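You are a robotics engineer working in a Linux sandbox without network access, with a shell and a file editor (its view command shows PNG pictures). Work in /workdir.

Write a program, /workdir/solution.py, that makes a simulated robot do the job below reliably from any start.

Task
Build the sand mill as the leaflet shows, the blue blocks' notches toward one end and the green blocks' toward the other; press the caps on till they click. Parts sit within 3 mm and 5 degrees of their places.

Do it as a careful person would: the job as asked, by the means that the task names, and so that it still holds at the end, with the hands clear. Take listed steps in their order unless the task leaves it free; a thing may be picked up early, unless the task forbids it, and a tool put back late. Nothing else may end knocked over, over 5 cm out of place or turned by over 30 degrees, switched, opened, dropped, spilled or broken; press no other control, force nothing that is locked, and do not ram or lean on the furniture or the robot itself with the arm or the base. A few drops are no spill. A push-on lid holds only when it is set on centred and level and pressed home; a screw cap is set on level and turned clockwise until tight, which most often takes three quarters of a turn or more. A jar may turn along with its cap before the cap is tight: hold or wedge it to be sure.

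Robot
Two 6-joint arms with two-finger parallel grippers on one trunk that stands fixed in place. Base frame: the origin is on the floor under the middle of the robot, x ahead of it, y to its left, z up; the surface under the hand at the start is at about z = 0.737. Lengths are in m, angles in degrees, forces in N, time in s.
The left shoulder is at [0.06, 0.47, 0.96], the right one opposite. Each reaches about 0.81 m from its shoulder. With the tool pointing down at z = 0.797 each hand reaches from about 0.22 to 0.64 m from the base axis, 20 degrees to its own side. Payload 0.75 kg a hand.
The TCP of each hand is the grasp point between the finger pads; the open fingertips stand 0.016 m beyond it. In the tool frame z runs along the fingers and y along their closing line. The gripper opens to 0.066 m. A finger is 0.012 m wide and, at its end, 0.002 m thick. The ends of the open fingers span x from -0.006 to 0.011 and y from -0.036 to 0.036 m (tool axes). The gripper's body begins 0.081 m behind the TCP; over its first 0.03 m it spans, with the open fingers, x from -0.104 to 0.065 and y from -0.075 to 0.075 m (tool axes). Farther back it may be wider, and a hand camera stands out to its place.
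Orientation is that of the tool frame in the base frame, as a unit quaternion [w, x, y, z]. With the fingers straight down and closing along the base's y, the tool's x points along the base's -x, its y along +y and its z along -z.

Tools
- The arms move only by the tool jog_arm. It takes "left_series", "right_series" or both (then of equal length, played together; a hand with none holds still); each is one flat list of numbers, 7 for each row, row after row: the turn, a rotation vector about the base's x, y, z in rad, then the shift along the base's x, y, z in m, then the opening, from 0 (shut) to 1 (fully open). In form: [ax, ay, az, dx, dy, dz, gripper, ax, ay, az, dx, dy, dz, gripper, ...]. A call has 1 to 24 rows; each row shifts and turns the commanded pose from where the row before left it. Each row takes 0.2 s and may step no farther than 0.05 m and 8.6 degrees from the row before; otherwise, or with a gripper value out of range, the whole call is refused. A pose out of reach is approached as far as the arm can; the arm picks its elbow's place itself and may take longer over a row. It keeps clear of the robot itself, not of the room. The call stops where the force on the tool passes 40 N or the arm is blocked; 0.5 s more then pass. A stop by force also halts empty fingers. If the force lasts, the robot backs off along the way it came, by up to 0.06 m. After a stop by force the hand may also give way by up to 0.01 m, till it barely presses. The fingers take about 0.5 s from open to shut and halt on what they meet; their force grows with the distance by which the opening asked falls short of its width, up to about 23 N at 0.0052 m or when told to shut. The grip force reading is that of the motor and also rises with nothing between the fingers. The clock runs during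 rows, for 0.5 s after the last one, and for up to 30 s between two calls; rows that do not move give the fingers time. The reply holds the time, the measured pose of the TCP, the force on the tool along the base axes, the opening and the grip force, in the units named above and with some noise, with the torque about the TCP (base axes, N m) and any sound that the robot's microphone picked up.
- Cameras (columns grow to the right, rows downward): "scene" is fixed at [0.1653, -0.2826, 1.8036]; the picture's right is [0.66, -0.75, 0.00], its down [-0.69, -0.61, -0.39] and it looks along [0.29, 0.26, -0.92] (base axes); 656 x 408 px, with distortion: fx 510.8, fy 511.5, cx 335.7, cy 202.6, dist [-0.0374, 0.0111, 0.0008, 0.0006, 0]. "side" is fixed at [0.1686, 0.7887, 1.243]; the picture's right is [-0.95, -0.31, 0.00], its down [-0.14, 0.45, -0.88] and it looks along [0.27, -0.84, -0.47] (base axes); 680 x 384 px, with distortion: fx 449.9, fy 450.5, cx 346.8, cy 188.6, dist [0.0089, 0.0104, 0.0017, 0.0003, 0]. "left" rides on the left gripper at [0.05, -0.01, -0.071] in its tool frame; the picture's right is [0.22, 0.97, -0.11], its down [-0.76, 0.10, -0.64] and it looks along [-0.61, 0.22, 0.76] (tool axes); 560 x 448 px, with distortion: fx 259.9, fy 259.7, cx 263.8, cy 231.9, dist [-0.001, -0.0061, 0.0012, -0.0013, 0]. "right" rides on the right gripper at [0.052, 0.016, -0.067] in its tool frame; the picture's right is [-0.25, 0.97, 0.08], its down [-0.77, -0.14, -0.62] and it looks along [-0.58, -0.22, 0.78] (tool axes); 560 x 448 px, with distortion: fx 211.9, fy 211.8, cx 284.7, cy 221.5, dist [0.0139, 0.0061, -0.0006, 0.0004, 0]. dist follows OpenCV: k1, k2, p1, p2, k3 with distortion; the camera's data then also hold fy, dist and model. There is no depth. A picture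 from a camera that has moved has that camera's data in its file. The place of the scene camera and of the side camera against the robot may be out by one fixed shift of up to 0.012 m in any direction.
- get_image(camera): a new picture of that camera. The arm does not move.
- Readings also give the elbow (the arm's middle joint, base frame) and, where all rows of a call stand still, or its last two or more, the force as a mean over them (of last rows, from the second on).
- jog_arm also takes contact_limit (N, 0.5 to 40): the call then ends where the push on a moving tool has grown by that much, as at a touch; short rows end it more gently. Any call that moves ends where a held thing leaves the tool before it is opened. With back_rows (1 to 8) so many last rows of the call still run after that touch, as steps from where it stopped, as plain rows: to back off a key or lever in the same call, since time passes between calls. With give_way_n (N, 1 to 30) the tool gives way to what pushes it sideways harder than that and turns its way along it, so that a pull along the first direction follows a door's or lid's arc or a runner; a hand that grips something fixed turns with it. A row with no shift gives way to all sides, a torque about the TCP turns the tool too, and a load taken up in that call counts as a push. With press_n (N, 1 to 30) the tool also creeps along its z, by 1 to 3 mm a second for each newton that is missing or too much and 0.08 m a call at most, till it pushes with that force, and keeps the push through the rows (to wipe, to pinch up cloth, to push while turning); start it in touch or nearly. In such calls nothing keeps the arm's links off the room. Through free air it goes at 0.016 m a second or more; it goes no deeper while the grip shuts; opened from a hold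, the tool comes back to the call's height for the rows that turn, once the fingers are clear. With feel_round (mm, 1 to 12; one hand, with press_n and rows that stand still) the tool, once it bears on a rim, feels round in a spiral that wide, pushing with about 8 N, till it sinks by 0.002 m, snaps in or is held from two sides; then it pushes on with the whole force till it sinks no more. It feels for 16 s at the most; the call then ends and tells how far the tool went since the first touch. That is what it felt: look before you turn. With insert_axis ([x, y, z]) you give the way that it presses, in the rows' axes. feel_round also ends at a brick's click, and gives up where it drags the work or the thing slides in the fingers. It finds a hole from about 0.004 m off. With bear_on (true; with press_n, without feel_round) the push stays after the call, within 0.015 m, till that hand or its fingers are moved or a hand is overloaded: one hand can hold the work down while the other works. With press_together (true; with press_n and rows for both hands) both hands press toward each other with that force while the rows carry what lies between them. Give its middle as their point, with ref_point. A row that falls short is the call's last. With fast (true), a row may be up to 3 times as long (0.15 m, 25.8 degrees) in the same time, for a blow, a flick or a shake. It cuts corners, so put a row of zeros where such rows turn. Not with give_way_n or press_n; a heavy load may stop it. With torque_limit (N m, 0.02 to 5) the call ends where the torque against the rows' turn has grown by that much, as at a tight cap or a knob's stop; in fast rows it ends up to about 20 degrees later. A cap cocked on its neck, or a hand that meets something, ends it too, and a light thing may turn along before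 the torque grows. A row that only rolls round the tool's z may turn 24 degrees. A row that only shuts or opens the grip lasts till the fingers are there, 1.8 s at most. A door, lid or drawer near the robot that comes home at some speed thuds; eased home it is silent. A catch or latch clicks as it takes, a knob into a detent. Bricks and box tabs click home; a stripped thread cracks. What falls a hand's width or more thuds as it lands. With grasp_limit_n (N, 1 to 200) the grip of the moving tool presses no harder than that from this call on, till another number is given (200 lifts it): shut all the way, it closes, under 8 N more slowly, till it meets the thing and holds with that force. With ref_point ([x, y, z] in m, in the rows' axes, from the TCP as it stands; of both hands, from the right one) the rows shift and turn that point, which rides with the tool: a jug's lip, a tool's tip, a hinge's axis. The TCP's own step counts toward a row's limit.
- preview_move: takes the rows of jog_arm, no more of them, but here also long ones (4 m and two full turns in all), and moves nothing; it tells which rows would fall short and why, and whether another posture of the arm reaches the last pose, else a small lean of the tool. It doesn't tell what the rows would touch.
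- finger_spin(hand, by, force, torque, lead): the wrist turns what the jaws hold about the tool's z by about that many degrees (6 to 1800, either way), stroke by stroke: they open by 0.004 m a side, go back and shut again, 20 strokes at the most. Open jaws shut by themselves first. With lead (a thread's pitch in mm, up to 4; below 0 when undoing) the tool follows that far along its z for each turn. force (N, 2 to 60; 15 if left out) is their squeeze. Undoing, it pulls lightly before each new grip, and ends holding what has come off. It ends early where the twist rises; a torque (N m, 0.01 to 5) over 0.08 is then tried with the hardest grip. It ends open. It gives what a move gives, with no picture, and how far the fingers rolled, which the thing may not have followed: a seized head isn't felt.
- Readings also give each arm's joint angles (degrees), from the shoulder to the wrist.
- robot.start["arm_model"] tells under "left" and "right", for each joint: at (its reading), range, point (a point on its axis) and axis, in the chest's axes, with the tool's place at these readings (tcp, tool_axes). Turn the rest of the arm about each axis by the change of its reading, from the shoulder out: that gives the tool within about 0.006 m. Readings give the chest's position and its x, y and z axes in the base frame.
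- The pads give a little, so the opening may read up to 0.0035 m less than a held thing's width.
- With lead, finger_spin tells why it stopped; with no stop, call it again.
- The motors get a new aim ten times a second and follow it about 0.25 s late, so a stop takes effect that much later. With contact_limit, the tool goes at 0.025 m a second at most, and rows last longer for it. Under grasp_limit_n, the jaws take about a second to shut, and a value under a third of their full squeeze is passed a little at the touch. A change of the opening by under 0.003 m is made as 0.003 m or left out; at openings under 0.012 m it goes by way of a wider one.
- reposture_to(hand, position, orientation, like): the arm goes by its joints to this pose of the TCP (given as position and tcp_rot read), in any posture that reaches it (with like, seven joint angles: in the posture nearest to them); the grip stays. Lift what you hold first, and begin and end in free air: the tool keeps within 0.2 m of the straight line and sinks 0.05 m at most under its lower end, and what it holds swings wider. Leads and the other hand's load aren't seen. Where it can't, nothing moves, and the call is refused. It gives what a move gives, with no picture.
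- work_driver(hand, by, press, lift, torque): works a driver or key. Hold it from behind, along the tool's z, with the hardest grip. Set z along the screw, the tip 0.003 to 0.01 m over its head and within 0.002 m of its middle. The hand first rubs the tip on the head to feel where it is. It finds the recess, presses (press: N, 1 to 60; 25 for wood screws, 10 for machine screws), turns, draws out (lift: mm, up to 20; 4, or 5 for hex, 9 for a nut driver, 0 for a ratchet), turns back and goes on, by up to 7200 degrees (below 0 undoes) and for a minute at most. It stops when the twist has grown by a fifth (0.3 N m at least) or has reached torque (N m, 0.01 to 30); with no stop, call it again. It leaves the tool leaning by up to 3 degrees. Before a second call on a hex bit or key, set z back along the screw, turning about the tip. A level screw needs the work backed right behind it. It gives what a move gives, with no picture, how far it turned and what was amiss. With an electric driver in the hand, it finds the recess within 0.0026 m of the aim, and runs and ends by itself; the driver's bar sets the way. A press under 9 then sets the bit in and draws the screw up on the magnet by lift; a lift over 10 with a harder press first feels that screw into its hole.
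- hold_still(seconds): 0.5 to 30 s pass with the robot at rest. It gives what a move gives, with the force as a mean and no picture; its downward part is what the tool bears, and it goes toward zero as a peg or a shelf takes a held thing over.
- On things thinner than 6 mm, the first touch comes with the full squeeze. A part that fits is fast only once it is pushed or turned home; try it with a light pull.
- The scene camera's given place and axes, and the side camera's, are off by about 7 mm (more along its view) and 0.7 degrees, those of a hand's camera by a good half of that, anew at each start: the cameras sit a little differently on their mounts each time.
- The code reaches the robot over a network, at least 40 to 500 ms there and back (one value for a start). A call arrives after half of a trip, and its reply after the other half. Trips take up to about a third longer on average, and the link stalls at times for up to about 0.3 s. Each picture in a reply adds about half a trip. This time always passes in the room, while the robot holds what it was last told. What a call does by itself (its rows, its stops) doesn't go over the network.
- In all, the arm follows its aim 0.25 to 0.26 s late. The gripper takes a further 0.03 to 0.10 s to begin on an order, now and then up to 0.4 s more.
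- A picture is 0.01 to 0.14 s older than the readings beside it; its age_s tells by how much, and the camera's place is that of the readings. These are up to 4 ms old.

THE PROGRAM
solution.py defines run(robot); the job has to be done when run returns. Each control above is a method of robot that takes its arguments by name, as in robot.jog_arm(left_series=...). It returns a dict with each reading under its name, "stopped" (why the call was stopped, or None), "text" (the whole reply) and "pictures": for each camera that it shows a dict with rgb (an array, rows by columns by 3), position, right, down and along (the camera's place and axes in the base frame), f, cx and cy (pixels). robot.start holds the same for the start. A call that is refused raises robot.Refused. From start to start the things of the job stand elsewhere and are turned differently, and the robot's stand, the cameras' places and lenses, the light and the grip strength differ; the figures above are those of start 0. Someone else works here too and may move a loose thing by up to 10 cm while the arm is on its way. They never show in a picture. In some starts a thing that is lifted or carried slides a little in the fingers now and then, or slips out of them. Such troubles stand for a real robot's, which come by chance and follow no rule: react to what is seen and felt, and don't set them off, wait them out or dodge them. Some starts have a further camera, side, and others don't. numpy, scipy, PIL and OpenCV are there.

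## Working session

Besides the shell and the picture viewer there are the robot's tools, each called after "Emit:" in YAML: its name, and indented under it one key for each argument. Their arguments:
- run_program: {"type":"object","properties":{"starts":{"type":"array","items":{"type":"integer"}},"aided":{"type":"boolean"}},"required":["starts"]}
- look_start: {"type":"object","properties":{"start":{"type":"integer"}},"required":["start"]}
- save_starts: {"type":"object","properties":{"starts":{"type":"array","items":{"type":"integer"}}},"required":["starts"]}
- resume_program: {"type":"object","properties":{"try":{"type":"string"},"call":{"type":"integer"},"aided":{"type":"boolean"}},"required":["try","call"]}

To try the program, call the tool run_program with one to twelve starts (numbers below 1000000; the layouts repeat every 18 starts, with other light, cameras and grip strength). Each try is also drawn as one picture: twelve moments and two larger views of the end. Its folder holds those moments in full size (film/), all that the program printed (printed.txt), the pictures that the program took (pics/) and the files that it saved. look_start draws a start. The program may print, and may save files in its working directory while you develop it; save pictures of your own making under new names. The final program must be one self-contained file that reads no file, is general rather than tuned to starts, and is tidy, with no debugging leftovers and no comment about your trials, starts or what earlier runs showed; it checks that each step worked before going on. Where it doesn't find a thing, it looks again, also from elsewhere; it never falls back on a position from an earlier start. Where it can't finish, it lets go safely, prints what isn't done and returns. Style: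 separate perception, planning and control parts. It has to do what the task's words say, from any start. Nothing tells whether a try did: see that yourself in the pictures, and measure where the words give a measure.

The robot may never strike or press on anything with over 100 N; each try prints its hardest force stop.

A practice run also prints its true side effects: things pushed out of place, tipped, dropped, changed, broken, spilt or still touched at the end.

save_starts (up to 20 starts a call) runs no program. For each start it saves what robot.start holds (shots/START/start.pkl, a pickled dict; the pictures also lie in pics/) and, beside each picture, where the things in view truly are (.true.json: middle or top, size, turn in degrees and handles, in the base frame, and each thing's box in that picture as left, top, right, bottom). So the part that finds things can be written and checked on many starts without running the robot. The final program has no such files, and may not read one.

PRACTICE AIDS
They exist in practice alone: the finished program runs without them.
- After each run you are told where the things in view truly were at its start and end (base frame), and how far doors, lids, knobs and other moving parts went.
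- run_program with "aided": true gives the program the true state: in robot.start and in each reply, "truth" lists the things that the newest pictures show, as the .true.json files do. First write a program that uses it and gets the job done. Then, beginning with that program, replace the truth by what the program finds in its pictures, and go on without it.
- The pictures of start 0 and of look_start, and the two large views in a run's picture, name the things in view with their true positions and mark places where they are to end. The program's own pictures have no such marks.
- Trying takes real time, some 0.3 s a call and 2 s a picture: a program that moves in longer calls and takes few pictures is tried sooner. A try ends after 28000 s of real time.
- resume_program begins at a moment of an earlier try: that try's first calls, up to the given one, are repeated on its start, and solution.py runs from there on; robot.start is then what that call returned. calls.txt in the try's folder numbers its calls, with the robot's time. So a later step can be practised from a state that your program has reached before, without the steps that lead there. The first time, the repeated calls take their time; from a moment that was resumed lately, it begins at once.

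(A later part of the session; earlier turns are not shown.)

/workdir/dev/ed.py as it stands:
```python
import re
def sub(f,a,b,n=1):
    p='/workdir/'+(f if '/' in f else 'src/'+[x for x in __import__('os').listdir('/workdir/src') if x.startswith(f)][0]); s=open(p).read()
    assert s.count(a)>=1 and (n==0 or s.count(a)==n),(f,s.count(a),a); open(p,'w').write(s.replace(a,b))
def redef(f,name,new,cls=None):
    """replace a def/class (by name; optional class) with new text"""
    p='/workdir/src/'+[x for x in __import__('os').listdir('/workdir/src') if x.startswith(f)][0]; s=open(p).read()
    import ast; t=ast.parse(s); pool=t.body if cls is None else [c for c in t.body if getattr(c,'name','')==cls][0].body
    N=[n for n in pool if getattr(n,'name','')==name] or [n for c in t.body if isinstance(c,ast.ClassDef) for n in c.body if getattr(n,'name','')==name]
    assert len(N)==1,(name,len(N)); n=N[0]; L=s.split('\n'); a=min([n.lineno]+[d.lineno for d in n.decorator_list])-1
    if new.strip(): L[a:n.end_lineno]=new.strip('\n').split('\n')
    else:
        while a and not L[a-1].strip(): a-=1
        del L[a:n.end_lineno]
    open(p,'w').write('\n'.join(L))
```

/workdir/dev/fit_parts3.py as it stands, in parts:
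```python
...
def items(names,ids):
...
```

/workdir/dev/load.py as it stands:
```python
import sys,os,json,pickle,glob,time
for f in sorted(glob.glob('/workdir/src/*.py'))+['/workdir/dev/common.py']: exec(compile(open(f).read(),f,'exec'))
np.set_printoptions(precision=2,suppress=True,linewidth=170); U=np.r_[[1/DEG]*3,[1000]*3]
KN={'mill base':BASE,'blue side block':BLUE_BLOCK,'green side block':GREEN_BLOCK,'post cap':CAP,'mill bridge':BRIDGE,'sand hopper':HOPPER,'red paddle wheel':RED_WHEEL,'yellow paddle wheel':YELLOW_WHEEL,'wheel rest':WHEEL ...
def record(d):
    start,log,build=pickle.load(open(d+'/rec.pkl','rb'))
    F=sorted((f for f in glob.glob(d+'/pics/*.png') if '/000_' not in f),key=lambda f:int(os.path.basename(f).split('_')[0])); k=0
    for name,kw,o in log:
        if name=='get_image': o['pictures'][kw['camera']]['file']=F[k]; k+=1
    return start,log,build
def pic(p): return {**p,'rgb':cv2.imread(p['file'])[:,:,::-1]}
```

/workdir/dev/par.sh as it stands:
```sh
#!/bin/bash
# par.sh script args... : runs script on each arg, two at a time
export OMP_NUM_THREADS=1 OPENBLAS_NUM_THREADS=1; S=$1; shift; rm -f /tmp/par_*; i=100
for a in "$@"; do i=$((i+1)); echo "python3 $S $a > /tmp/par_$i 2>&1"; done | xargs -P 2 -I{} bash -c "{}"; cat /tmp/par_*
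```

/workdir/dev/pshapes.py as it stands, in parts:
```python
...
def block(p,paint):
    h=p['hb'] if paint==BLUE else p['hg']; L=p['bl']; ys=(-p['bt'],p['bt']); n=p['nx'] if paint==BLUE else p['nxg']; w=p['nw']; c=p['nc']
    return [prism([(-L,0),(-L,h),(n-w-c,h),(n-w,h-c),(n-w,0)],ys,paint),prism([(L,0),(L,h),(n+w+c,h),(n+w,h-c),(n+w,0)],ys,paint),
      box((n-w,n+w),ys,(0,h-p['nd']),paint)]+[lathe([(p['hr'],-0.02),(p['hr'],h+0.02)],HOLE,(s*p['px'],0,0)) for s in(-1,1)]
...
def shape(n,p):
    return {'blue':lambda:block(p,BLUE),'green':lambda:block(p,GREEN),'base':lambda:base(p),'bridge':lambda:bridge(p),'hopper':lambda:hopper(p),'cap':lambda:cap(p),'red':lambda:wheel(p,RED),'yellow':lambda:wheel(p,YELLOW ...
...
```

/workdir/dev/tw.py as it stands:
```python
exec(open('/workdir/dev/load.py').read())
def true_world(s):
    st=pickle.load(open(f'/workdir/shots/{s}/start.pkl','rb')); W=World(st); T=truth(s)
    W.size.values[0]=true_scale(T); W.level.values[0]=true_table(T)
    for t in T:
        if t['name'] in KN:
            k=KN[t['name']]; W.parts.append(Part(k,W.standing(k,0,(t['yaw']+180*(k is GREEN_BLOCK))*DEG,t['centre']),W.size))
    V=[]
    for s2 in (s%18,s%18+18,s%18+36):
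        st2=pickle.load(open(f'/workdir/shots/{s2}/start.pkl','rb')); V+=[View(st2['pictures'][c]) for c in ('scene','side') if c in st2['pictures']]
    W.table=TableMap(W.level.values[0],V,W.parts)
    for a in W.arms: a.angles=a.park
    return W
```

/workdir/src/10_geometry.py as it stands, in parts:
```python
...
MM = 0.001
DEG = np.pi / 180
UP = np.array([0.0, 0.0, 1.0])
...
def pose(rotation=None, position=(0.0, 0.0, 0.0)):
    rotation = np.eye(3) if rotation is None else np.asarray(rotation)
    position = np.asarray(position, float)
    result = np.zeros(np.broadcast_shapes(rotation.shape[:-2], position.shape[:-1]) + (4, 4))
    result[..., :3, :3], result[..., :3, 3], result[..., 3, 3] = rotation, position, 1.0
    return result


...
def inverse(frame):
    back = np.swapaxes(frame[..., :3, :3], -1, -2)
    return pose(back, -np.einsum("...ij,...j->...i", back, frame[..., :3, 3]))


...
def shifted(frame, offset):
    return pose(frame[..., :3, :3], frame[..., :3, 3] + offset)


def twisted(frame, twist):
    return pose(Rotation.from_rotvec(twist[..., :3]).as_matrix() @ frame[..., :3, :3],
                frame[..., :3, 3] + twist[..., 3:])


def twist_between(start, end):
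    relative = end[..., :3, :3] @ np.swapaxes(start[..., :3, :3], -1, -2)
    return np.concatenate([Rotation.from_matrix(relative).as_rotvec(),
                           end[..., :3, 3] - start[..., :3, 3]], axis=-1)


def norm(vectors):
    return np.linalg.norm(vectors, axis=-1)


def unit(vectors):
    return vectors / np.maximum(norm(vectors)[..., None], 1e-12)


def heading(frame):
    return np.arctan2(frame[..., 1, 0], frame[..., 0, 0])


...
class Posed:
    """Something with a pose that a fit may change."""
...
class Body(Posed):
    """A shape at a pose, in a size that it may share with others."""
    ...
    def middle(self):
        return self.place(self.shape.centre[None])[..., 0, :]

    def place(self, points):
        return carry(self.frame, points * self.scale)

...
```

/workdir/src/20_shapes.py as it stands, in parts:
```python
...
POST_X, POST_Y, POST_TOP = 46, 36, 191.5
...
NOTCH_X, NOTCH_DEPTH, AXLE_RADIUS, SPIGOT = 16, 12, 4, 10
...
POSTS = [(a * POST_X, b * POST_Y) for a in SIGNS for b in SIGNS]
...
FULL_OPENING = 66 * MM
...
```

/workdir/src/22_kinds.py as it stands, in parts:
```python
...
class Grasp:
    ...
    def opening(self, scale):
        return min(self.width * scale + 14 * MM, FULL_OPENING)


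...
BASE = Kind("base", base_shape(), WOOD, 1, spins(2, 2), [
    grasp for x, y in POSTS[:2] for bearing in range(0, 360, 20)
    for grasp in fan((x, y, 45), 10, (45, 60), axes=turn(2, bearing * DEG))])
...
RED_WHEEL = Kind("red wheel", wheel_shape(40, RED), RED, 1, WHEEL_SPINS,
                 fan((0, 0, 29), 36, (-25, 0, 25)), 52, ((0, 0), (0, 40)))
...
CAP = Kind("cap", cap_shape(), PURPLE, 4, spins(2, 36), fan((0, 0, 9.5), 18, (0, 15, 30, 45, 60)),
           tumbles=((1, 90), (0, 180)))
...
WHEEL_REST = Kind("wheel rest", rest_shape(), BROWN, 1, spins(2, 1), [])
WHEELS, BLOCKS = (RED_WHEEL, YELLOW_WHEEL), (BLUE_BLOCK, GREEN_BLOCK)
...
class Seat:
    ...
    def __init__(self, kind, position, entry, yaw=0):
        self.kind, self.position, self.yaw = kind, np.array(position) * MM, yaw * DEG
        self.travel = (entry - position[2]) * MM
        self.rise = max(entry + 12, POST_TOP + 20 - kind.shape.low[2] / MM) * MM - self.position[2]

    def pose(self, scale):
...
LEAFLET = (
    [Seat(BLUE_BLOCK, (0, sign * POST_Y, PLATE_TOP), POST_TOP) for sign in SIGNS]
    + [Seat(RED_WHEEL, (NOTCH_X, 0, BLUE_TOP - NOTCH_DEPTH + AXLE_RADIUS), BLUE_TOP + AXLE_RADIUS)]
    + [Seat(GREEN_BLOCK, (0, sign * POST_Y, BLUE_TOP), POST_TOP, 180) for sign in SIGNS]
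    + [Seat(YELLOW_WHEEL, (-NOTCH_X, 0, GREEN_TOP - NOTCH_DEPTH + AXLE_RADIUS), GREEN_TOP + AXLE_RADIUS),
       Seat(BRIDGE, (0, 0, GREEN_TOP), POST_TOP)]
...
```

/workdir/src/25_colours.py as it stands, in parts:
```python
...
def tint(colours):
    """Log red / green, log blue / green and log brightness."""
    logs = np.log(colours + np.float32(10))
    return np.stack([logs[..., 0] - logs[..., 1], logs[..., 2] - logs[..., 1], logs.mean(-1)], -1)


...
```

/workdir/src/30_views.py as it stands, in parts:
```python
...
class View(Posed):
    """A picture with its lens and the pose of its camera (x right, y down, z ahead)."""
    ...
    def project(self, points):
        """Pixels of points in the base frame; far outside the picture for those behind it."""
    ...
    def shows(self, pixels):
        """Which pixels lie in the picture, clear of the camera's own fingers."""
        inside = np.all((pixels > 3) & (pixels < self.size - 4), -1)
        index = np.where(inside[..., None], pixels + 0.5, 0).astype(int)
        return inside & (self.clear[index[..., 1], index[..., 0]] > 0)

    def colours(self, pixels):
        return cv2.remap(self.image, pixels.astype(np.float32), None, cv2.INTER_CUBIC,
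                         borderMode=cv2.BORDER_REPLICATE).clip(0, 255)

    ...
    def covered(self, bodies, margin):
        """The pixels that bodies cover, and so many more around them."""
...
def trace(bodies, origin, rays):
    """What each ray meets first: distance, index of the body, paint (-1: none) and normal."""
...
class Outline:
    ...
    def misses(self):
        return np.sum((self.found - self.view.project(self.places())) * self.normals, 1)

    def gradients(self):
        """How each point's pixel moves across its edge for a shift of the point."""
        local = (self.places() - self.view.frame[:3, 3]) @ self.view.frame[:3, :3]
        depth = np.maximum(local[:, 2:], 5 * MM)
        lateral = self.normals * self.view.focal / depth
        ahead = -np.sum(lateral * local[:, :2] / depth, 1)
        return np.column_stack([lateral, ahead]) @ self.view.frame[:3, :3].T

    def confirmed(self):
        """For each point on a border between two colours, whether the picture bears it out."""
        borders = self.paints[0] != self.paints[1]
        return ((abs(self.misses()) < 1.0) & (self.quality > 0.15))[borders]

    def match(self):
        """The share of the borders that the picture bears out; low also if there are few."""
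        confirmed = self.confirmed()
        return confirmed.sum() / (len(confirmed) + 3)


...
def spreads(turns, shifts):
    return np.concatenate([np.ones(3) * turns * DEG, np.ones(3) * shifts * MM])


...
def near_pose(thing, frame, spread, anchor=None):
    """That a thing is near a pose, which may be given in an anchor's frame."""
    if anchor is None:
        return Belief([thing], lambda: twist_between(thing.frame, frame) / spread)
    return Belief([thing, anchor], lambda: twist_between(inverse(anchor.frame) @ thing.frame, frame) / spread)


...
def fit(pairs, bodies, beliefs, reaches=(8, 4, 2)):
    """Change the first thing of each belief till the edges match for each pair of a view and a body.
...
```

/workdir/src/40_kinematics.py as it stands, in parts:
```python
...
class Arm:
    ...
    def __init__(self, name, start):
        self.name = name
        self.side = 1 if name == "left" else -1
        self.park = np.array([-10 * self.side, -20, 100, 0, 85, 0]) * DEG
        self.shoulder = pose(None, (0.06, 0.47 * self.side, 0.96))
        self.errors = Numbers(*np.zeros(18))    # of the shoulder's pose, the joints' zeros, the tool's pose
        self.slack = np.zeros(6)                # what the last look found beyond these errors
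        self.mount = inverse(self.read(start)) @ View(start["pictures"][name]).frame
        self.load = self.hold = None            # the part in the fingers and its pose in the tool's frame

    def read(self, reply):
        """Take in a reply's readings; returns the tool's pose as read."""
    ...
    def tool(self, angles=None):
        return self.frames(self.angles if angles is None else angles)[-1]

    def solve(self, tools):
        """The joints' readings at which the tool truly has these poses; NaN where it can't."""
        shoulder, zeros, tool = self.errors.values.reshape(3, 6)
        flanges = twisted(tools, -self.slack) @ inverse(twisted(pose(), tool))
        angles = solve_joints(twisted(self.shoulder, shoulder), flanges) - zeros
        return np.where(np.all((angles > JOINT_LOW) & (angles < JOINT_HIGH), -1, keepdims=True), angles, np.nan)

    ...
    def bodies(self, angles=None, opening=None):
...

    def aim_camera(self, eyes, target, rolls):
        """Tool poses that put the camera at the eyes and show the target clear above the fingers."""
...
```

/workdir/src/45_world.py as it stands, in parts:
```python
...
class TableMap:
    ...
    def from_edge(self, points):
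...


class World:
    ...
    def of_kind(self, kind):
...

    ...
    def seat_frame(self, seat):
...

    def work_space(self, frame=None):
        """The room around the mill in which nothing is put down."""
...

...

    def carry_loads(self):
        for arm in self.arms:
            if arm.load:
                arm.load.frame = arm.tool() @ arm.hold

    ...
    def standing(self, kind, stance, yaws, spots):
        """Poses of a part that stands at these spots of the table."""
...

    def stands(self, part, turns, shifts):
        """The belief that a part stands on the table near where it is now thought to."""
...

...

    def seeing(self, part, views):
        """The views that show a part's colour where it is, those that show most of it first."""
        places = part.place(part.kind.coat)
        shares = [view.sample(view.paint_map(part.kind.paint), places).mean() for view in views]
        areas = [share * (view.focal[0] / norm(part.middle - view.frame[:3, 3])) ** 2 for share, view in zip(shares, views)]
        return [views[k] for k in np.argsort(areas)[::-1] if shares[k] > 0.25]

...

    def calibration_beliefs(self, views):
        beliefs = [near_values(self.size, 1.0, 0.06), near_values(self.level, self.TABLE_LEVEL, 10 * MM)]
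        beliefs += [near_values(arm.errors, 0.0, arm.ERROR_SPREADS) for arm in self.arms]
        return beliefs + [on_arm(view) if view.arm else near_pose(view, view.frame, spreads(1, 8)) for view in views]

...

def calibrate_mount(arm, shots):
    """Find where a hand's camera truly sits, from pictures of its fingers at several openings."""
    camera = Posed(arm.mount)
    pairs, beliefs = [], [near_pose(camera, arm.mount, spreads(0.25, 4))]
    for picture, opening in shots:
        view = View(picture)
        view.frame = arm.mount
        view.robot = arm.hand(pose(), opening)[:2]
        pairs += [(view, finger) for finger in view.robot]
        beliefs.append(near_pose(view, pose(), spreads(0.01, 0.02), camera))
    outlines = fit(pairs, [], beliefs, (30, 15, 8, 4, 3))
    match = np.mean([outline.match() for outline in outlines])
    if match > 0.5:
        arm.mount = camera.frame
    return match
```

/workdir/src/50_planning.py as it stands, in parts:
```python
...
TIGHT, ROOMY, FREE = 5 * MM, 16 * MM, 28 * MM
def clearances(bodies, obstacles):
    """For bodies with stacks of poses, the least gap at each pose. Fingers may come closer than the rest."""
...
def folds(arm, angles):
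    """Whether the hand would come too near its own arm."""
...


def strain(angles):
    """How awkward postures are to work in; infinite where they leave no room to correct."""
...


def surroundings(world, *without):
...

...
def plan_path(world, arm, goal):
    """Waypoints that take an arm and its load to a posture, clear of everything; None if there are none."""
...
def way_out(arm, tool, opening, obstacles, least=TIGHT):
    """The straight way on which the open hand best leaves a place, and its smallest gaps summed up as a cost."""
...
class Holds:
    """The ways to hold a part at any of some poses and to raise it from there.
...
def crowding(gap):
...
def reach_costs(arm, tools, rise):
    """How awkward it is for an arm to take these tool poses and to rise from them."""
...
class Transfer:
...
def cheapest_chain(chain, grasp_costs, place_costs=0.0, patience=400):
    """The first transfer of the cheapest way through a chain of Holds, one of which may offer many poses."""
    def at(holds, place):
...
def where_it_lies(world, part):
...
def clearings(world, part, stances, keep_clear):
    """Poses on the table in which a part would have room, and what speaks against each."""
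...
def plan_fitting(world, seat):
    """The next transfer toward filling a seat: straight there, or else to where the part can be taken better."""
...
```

```bash
cd /workdir && export OMP_NUM_THREADS=1 OPENBLAS_NUM_THREADS=1; cat > /tmp/e.py <<'E'
exec(open('/workdir/dev/ed.py').read())
sub('22','''        self.rise = max(entry + 12, POST_TOP + 20 - kind.shape.low[2] / MM) * MM - self.position[2]
''','''        self.rise = (POST_TOP + (28 if kind in WHEELS else 18) - position[2]) * MM
''')
sub('22','for x, y in POSTS[:2] for bearing in range(0, 360, 20)','for x, y in POSTS for bearing in range(0, 360, 20)')
sub('45','''    def calibration_beliefs(self''','''    def track(self, views, parts, reaches=(8, 4, 2), doubt=(2, 4)):
        """Fit these parts and the hands to fresh views. Returns how well the best view bears out each part."""
        hands = {arm: Posed(arm.tool()) for arm in self.arms if arm.load in parts or any(view.arm is arm for view in views)}
        beliefs = [near_pose(hand, twisted(hand.frame, -0.3 * arm.slack), spreads(0.35, 1.2)) for arm, hand in hands.items()]
        beliefs += [near_pose(view, view.arm.mount, spreads(0.02, 0.1), hands[view.arm]) if view.arm
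                    else near_pose(view, view.frame, spreads(0.05, 0.5)) for view in views]
        holders = {arm.load: arm for arm in hands}
        for part in parts:
            if part in holders:
                loose = spreads(np.array([1.5, 5, 1.5]), np.array([5, 1.5, 5]))
                beliefs.append(near_pose(part, holders[part].hold, loose, hands[holders[part]]))
            elif part.seat:
                beliefs.append(near_pose(part, part.seat.pose(self.scale), spreads(0.5, 0.6), self.base))
            else:
                beliefs.append(self.stands(part, *doubt))
        outlines = fit([(view, part) for part in parts for view in self.seeing(part, views, 0.03)], self.parts, beliefs, reaches)
        for arm, hand in hands.items():
            arm.slack = twist_between(twisted(arm.tool(), -arm.slack), hand.frame)
            if arm.load in parts:
                arm.hold = inverse(hand.frame) @ arm.load.frame
        return {part: max([outline.match() for outline in outlines if outline.body is part], default=0.0) for part in parts}

    def calibration_beliefs(self''')
sub('45','def seeing(self, part, views):','def seeing(self, part, views, share=0.25):')
sub('45','''        areas = [share * (view.focal[0] / norm(part.middle - view.frame[:3, 3])) ** 2 for share, view in zip(shares, views)]
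        return [views[k] for k in np.argsort(areas)[::-1] if shares[k] > 0.25]''','''        areas = [(view.focal[0] / norm(part.middle - view.frame[:3, 3])) ** 2 for view in views]
        return [views[k] for k in np.argsort(np.multiply(shares, areas))[::-1] if shares[k] > share]''')
sub('45','''def calibrate_mount(''','''def notch_evidence(block, views, bodies):
    """Above 0 if the views show the notch where the block's pose has it, below 0 if at the other end."""
    marks = itertools.product((1, -1), (-12, 12, -3, 0, 3), (-5, 0, 5))
    spots = block.place(np.array([(sign * (NOTCH_X + x) * MM, y * MM, block.shape.high[2]) for sign, x, y in marks]))
    evidence = 0.0
    for view in views:
        eye, pixels = view.frame[:3, 3], view.project(spots)
        hidden = trace([body for body in bodies + view.robot if body is not block], eye, unit(spots - eye))[0] < norm(spots - eye)
        if view.shows(pixels).all() and not hidden.any() and unit(eye - spots[0]) @ block.frame[:3, 2] > 0.25:
            light = tint(view.colours(pixels[None]))[..., 2].reshape(2, 5, 3)
            dents = abs(light[:, 2:] - light[:, :2].mean(1, keepdims=True)).mean((1, 2))
            evidence += (dents[0] - dents[1]) * min(1.0, norm(pixels[0] - pixels[3]) / 20)
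    return evidence


def calibrate_mount(''')
sub('30','''        borders = self.paints[0] != self.paints[1]
        return ((abs(self.misses()) < 1.0) & (self.quality > 0.15))[borders]''','''        borders = self.paints[0] != self.paints[1]
        leeway = 0.75 + 0.4 * MM * norm(self.gradients())
        return ((abs(self.misses()) < leeway) & (self.quality > 0.15))[borders]''')
sub('40','''        self.mount = inverse(self.read(start)) @ View(start["pictures"][name]).frame
''','''        self.lens = View(start["pictures"][name])
        self.mount = inverse(self.read(start)) @ self.lens.frame
''')
sub('45','''        arm.mount = camera.frame
    return match''','''        arm.mount = arm.lens.frame = camera.frame
        arm.lens.clear = 1 - arm.lens.covered(arm.hand(pose(), FULL_OPENING)[:2], 5)
    return match > 0.5''')
E
python3 /tmp/e.py
cat >> src/50_planning.py <<'E'


def plan_clearing(world, part, keep_clear):
    """A transfer that takes a part out of the way."""
    frames, costs = clearings(world, part, (0,), keep_clear)
    arm = world.nearer_arm(part)
    costs += 20 * abs(norm(frames[:, :2, 3] - arm.shoulder[:2, 3]) - 0.33)
    return cheapest_chain([where_it_lies(world, part), Holds(world, part, frames, 35 * MM)],
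                          [np.array([grasp.cost for grasp in part.kind.grasps])], costs) if len(frames) else None


# =====================================================================================
# Planning: where to build
# =====================================================================================

def building_costs(world, sites):
    """How awkward the whole build would be with the base at each of these poses."""
    costs = np.zeros(len(sites))
    for seat in sorted(LEAFLET, key=lambda seat: seat.kind is not RED_WHEEL):
        kind, frame = seat.kind, seat.pose(world.scale)
        arm = world.nearer_arm(*world.of_kind(kind))
        mill = [world.base.at(pose())] + [Body(earlier.kind.shape, earlier.pose(world.scale), world.size)
                                          for earlier in LEAFLET[:LEAFLET.index(seat)]]
        least = np.full(len(sites), np.inf)
        for grasp in sorted((grasp for grasp in kind.grasps if grasp.exact), key=lambda grasp: grasp.cost):
            tools = frame @ kind.symmetries[::3 if kind is CAP else 1] @ grasp.tool(world.scale)
            tools = tools[tools[:, 2, 2] < -0.25]
            open_sites = np.isfinite(costs) & (least > grasp.cost)
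            if open_sites.any():
                gaps = clearances(arm.hand(tools, grasp.opening(world.scale)), mill)
                reach = reach_costs(arm, sites[open_sites, None] @ tools[gaps > TIGHT], seat.rise * world.scale)
                total = grasp.cost + (reach + crowding(gaps[gaps > TIGHT])).min(1, initial=np.inf)
                least[open_sites] = np.minimum(least[open_sites], total)
        costs += least
    return costs


def slide(start, end, count=12):
    return twisted(start, np.linspace(0, twist_between(start, end), count))


def plan_site(world):
    """Where the base had best stand, and the loose parts that are in its way there."""
    base = world.base
    spots = np.mgrid[0.27:0.53:0.025, -0.25:0.08:0.025].reshape(2, -1).T
    sites = np.concatenate([world.standing(BASE, 0, heading(base.frame) + yaw * DEG, spots) for yaw in range(-90, 90, 15)])
    fixed = [part for part in world.parts if part.kind in WHEELS + (WHEEL_REST,)]
    loose = [part for part in world.parts if part is not base and part not in fixed]
    sites = sites[world.table.from_edge(base.at(sites).place(base.shape.outline)).min(1) > 25 * MM]
    sites = np.concatenate([[base.frame], sites[clearances([base.at(sites)], fixed) > FREE]])
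    moves = twist_between(base.frame, sites)
    costs = building_costs(world, sites) + 6 * norm(moves[:, 3:]) + 0.5 * norm(moves[:, :3])
    best, least = (base.frame, []), costs[0] - 3
    for index in np.argsort(costs):
        if costs[index] >= least:
            break
        swept = [base.at(slide(base.frame, sites[index]))]
        gaps = {part: clearances(swept, [part]) for part in fixed + loose}
        in_way = [part for part, gap in gaps.items() if gap.min() < min(14 * MM, gap[0] - 2 * MM) or gap[-1] < 20 * MM]
        if costs[index] + 2 * len(in_way) < least and not set(in_way) & set(fixed):
            best, least = (sites[index], in_way), costs[index] + 2 * len(in_way)
    return best


def plan_drag(world, site):
    """A transfer that slides the base by one of its posts to a site, or as far toward it as one grip can."""
    base = world.base
    for share in (1.0, 0.6, 0.3):
        goal = twisted(base.frame, share * twist_between(base.frame, site))
        chain = [Holds(world, base, [frame], 0.0) for frame in (base.frame, goal)]
        for holds in chain:
            holds.costs[..., 1:] = np.inf
            holds.least = holds.costs.min(-1)
        tools = slide(base.frame, goal)[:, None] @ np.array([grasp.tool(world.scale) for grasp in BASE.grasps])
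        paths = np.array([arm.solve(tools) for arm in world.arms])
        smooth = abs(np.diff(paths, axis=1)).max((1, 3)) < 25 * DEG
        transfer = cheapest_chain(chain, [np.where(smooth, strain(paths).max(1), np.inf)])
        if transfer:
            return transfer
    return None


# =====================================================================================
# Planning: where to look from
# =====================================================================================

def plan_viewpoint(world, arm, focus, points, screens, elevation, distance=0.19, other_eyes=()):
    """A posture from which a hand's camera sees points around a focus, past some screens and unlike other eyes."""
    grid = np.meshgrid(distance + np.array([-0.02, 0.03, 0.09, 0.17]), np.arange(10, 80, 15) * DEG,
                       np.arange(0, 360, 15) * DEG, np.arange(0, 360, 30) * DEG)
    far, high, around, roll = (values.ravel() for values in grid)
    sights = np.column_stack([np.cos(high) * np.cos(around), np.cos(high) * np.sin(around), np.sin(high)])
    postures = arm.solve(arm.aim_camera(focus + far[:, None] * sights, focus, roll))
    costs = (strain(postures) + ((far - distance) / 0.09) ** 2 + ((high / DEG - elevation) / 25) ** 2
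             + 0.3 * np.nan_to_num(norm(postures - arm.angles)) + sum(3 * (sights @ unit(eye - focus)) ** 4 for eye in other_eyes))
    lens, best, least = copy.copy(arm.lens), None, np.inf
    for index in np.argsort(costs)[:600]:
        if costs[index] >= least - 0.5:
            break
        angles = postures[index][None]
        lens.frame = arm.tool(angles[0]) @ arm.mount
        rays = points - lens.frame[:3, 3]
        seen = lens.shows(lens.project(points)) & (trace(screens, lens.frame[:3, 3], unit(rays))[0] > norm(rays))
        cost = costs[index] + 6 * (1 - seen.mean())
        if cost < least and not folds(arm, angles):
            if clearances(arm.bodies(angles, FULL_OPENING), surroundings(world) + screens)[0] > FREE + 8 * MM:
                best, least = angles[0], cost
    return best
E
cat > /tmp/e.py <<'E'
exec(open('/workdir/dev/ed.py').read())
sub('45','''    def carry_loads(self''','''    def nearer_arm(self, *parts):
        return self.arms[int(np.mean([part.middle[1] for part in parts]) < -0.1)]

    def carry_loads(self''')
E
python3 /tmp/e.py
cat > dev/t_plan.py <<'E'
exec(open('/workdir/dev/tw.py').read())
s=int(sys.argv[1]); W=true_world(s); t0=time.time(); out=[]
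def desc(t): T=t.goal@t.grasp.tool(W.scale); return '%s%s%s(%.1f p%d)'%('' if t.seat else '*',t.part.kind.name[:3],t.arm.name[0].upper(),t.cost,np.arccos(-T[2,2])/DEG)
def do(t,drag=False):
    a=t.arm; o=t.grasp.opening(W.scale); a.opening=o; G=t.grasp.tool(W.scale); f=''
    if plan_path(W,a,t.way_in[0]) is None: f+='!in'
    if not drag:
        t.part.frame=t.part.frame@t.symmetry; a.angles=a.solve(shifted(t.part.frame@G,t.lift*UP)); a.load=t.part; a.hold=inverse(G); a.opening=t.grasp.width
        if plan_path(W,a,a.solve(shifted(t.goal@G,t.rise*UP))) is None: f+='!carry'
    a.load=None; t.part.frame=t.goal; t.part.seat=t.seat; way,_=way_out(a,t.goal@G,o,surroundings(W)); a.angles=way[-1]; a.opening=o
    if plan_path(W,a,a.park) is None: f+='!out'
    a.angles=a.park; out.append(desc(t)+f)
for k in range(8):
    site,inway=plan_site(W)
    if site is W.base.frame: break
    if inway:
        t=plan_clearing(W,inway[0],[W.work_space(f) for f in slide(W.base.frame,site,4)])
        if t is None: out.append('!clear'); break
        do(t)
    else:
        t=plan_drag(W,site)
        if t is None: out.append('!drag'); break
        do(t,True)
out.append('site %s %d cost %.1f t%d |'%(W.base.frame[:2,3],heading(W.base.frame)/DEG,building_costs(W,W.base.frame[None])[0],time.time()-t0))
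for seat in LEAFLET:
    for k in range(3):
        t=plan_fitting(W,seat)
        if t is None: out.append('!FAIL '+seat.kind.name); p=[p for p in W.of_kind(seat.kind) if not p.seat][0]; p.frame=W.seat_frame(seat); p.seat=seat; break
        do(t)
        if t.seat: break
print(s,' '.join(out),'t%d'%(time.time()-t0))
E
dev/par.sh dev/t_plan.py 0 1 4 9 2>&1 | tail -20
```

```text
0 *basL(0.5 p60) site [ 0.35 -0.02] -92 cost 10.4 t1 | bluL(2.9 p56) *bluL(2.3 p15) bluL(2.0 p56) redR(3.9 p0) greL(0.7 p14) *greL(9.0 p54) greL(2.6 p30) yelR(0.9 p10) briR(0.7 p15) capL(0.4 p0) capL(0.6 p15) capL(0.8 p29) capL(1.4 p29) hopR(0.5 p14) t6
1 *basR(0.1 p45) site [ 0.4  -0.05] -20 cost 10.0 t2 | bluL(2.7 p40) bluL(6.2 p40) redR(1.7 p4) greL(1.7 p30) *greL(0.7 p15) greL(0.4 p30) yelR(1.9 p0) briR(2.5 p0) capL(0.8 p29) capL(0.7 p15) capR(2.1 p0) capL(1.0 p29) hopR(0.2 p14) t6
4 site [ 0.51 -0.06] -52 cost inf t0 | bluL(4.4 p29) *bluL(4.8 p14) bluL(3.6 p29) !FAIL red wheel greL(3.1 p40) greL(6.9 p30) !FAIL yellow wheel briR(4.5 p29) capL(1.0 p29) capL(1.1 p45) *capL(1.5 p15) capR(1.4 p29) !FAIL cap *hopR(1.2 p0) hopL(1.0 p45) t4
9 *basR(0.6 p45) site [ 0.3  -0.07] 80 cost 10.2 t2 | bluL(2.6 p56) *bluR(6.6 p14) bluR(5.0 p48) redR(3.2 p4) greR(0.9 p14) greR(1.2 p14) yelR(0.7 p0) briR(0.7 p0) capL(0.9 p45) capL(0.7 p29) capL(1.2 p15) capL(1.0 p15) hopR(0.6 p0) t6
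```

```bash
cd /workdir && dev/par.sh dev/t_plan.py 2 3 5 6 7 8 10 11 12 13 14 15 16 17 2>&1 | sed 's/ p[0-9]*)/)/g' | tail -20; cat > /tmp/a.py <<'E'
exec(open('/workdir/dev/tw.py').read())
W=true_world(4); print([(p.kind.name[:4],p.frame[:2,3]) for p in W.parts if p.kind in (CAP,WHEEL_REST)])
for y in (0.1,0,-.1,-.2): print(y,[int(W.table.from_edge(np.array([x,y]))*1000) for x in np.arange(.25,.75,.04)])
for y in (0,-.05,-.1,-.15): print(y,[building_costs(W,W.standing(BASE,0,np.arange(0,180,15)*DEG,(x,y))).min().round(1) for x in (.38,.41,.44,.47)])
E
python3 /tmp/a.py
```

```text
2 site [ 0.5  -0.17] -11 cost inf t0 | *bluR(1.5) bluR(1.4) *bluL(3.3) bluR(2.7) !FAIL red wheel *greL(0.8) greR(0.7) *greL(2.9) greR(0.5) yelR(1.0) briR(2.0) capR(1.4) capL(5.1) *capL(0.7) capR(0.7) *capL(1.0) capR(0.9) hopR(0.2) t6
3 site [ 0.39 -0.07] 97 cost 11.2 t1 | bluL(4.9) *bluL(4.4) bluL(4.5) redR(0.9) greL(1.5) *greL(1.6) greL(1.1) yelR(0.9) briR(1.9) capR(1.0) capL(1.1) capL(0.7) capL(0.8) hopR(0.5) t6
5 *basR(0.2) site [ 0.3  -0.12] -95 cost 12.4 t1 | bluL(8.9) *bluR(4.1) bluR(2.6) redR(3.2) greR(0.5) !FAIL green block yelR(1.5) briR(0.7) capL(1.2) capL(0.7) capL(1.2) capR(1.8) hopR(0.4) t5
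6 *bluL(0.3) *bluL(1.3) *greL(0.3) *basL(12.0) *basL(6.2) site [ 0.32 -0.05] -95 cost 9.9 t5 | *bluL(2.7) bluL(3.1) *bluL(2.8) bluL(2.7) !FAIL red wheel greL(2.5) *greL(1.3) greL(1.0) yelR(0.8) briR(0.7) capL(1.0) capL(0.6) capL(0.7) capL(1.3) hopR(0.5) t11
7 site [ 0.43 -0.11] -86 cost inf t0 | bluL(4.6) *bluL(2.0) bluR(1.5) !FAIL red wheel greL(1.1) *greR(0.7) greR(0.2) yelR(1.0) briR(2.3) capL(0.8) capL(1.1) capL(2.4) *capL(4.4) capR(1.0) hopR(0.2) t5
8 *basL(0.7) site [ 0.35 -0.05] -24 cost 10.2 t1 | *bluL(4.4) bluR(5.6) bluL(5.4) redR(3.2) greL(1.7) greL(1.7) yelR(0.9) briR(0.8) capL(0.8) capL(0.6) capL(1.6) capL(1.8) hopR(0.3) t8
10 *bluL(0.1) *greL(0.3) *basR(0.6) *basR(2.1) site [ 0.32 -0.02] 165 cost 7.5 t5 | !FAIL blue block !FAIL blue block redR(0.9) greL(0.2) greL(1.4) yelR(0.9) briR(0.7) capL(0.8) capL(0.8) capL(0.4) capL(0.8) hopR(0.3) t13
11 *basR(0.9) site [ 0.35 -0.1 ] 160 cost 10.8 t1 | bluL(3.0) !FAIL blue block redR(0.8) greR(2.1) greR(2.2) yelR(0.8) briR(1.5) capL(1.1) capL(1.8) capL(0.8) capL(1.3) hopR(0.5) t6
12 *capL(0.8) *basL(2.7) site [ 0.3  -0.02] -99 cost 8.0 t2 | bluL(2.8) bluL(2.5) redR(1.0) greL(0.9) greL(1.0) yelR(0.8) briR(0.7) capL(0.3) capL(0.5) capL(1.0) capL(0.7) hopR(0.8) t6
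13 *greL(0.1) *basR(0.7) site [ 0.37 -0.07] -97 cost 11.4 t2 | bluL(1.5) bluL(4.5) !FAIL red wheel greL(2.3) *greL(11.1) greL(1.9) yelR(0.9) briR(1.2) capL(0.6) capL(0.8) capL(1.3) capL(1.3) hopR(0.3) t6
14 *basR(1.0) site [ 0.32 -0.05] -99 cost 7.7 t1 | *bluR(10.8) bluL(2.8) !FAIL blue block redR(0.7) greL(1.4) *greL(1.8) greL(1.0) yelR(0.8) briR(0.7) capL(0.8) capL(1.1) capL(0.7) capL(1.5) hopR(0.6) t7
15 site [ 0.36 -0.08] -97 cost 10.3 t1 | bluL(2.2) *bluR(6.6) bluL(2.2) redR(1.7) greR(1.6) greL(3.8) yelR(1.7) briR(1.0) capL(0.7) capL(0.9) capL(1.4) capL(1.8) hopR(0.2) t4
16 *basR(0.2) site [ 0.3  -0.02] -99 cost 9.6 t2 | bluL(2.2) *bluL(2.3) bluL(2.1) redR(3.1) greL(0.6) greL(1.4) yelR(1.2) briR(3.9) capL(0.7) capL(0.7) capL(0.7) capL(2.2) hopR(0.2) t5
17 *greL(0.1) *greL(0.5) *basR(9.1) site [ 0.35 -0.02] -21 cost 8.7 t4 | bluL(3.2)!in *bluL(2.0) bluL(1.9) redR(2.1) greL(0.5) greL(0.2) yelR(1.1) briR(2.0) capL(0.7) capL(0.7) capL(1.1) capL(2.5) hopR(0.2) t8
[('cap', array([0.36, 0.41])), ('cap', array([0.48, 0.32])), ('cap', array([0.56, 0.34])), ('cap', array([0.76, 0.3 ])), ('whee', array([ 0.45, -0.29]))]
0.1 [0, 20, 60, 100, 140, 180, 220, 210, 170, 130, 90, 50, 14]
0 [0, 30, 70, 110, 150, 190, 230, 210, 170, 130, 90, 50, 14]
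-0.1 [0, 30, 70, 110, 150, 190, 230, 228, 190, 150, 110, 70, 30]
-0.2 [0, 31, 70, 110, 150, 190, 230, 230, 191, 151, 111, 72, 36]
0 [np.float64(inf), np.float64(inf), np.float64(inf), np.float64(inf)]
-0.05 [np.float64(inf), np.float64(inf), np.float64(inf), np.float64(inf)]
-0.1 [np.float64(inf), np.float64(inf), np.float64(inf), np.float64(inf)]
-0.15 [np.float64(inf), np.float64(inf), np.float64(inf), np.float64(inf)]
```

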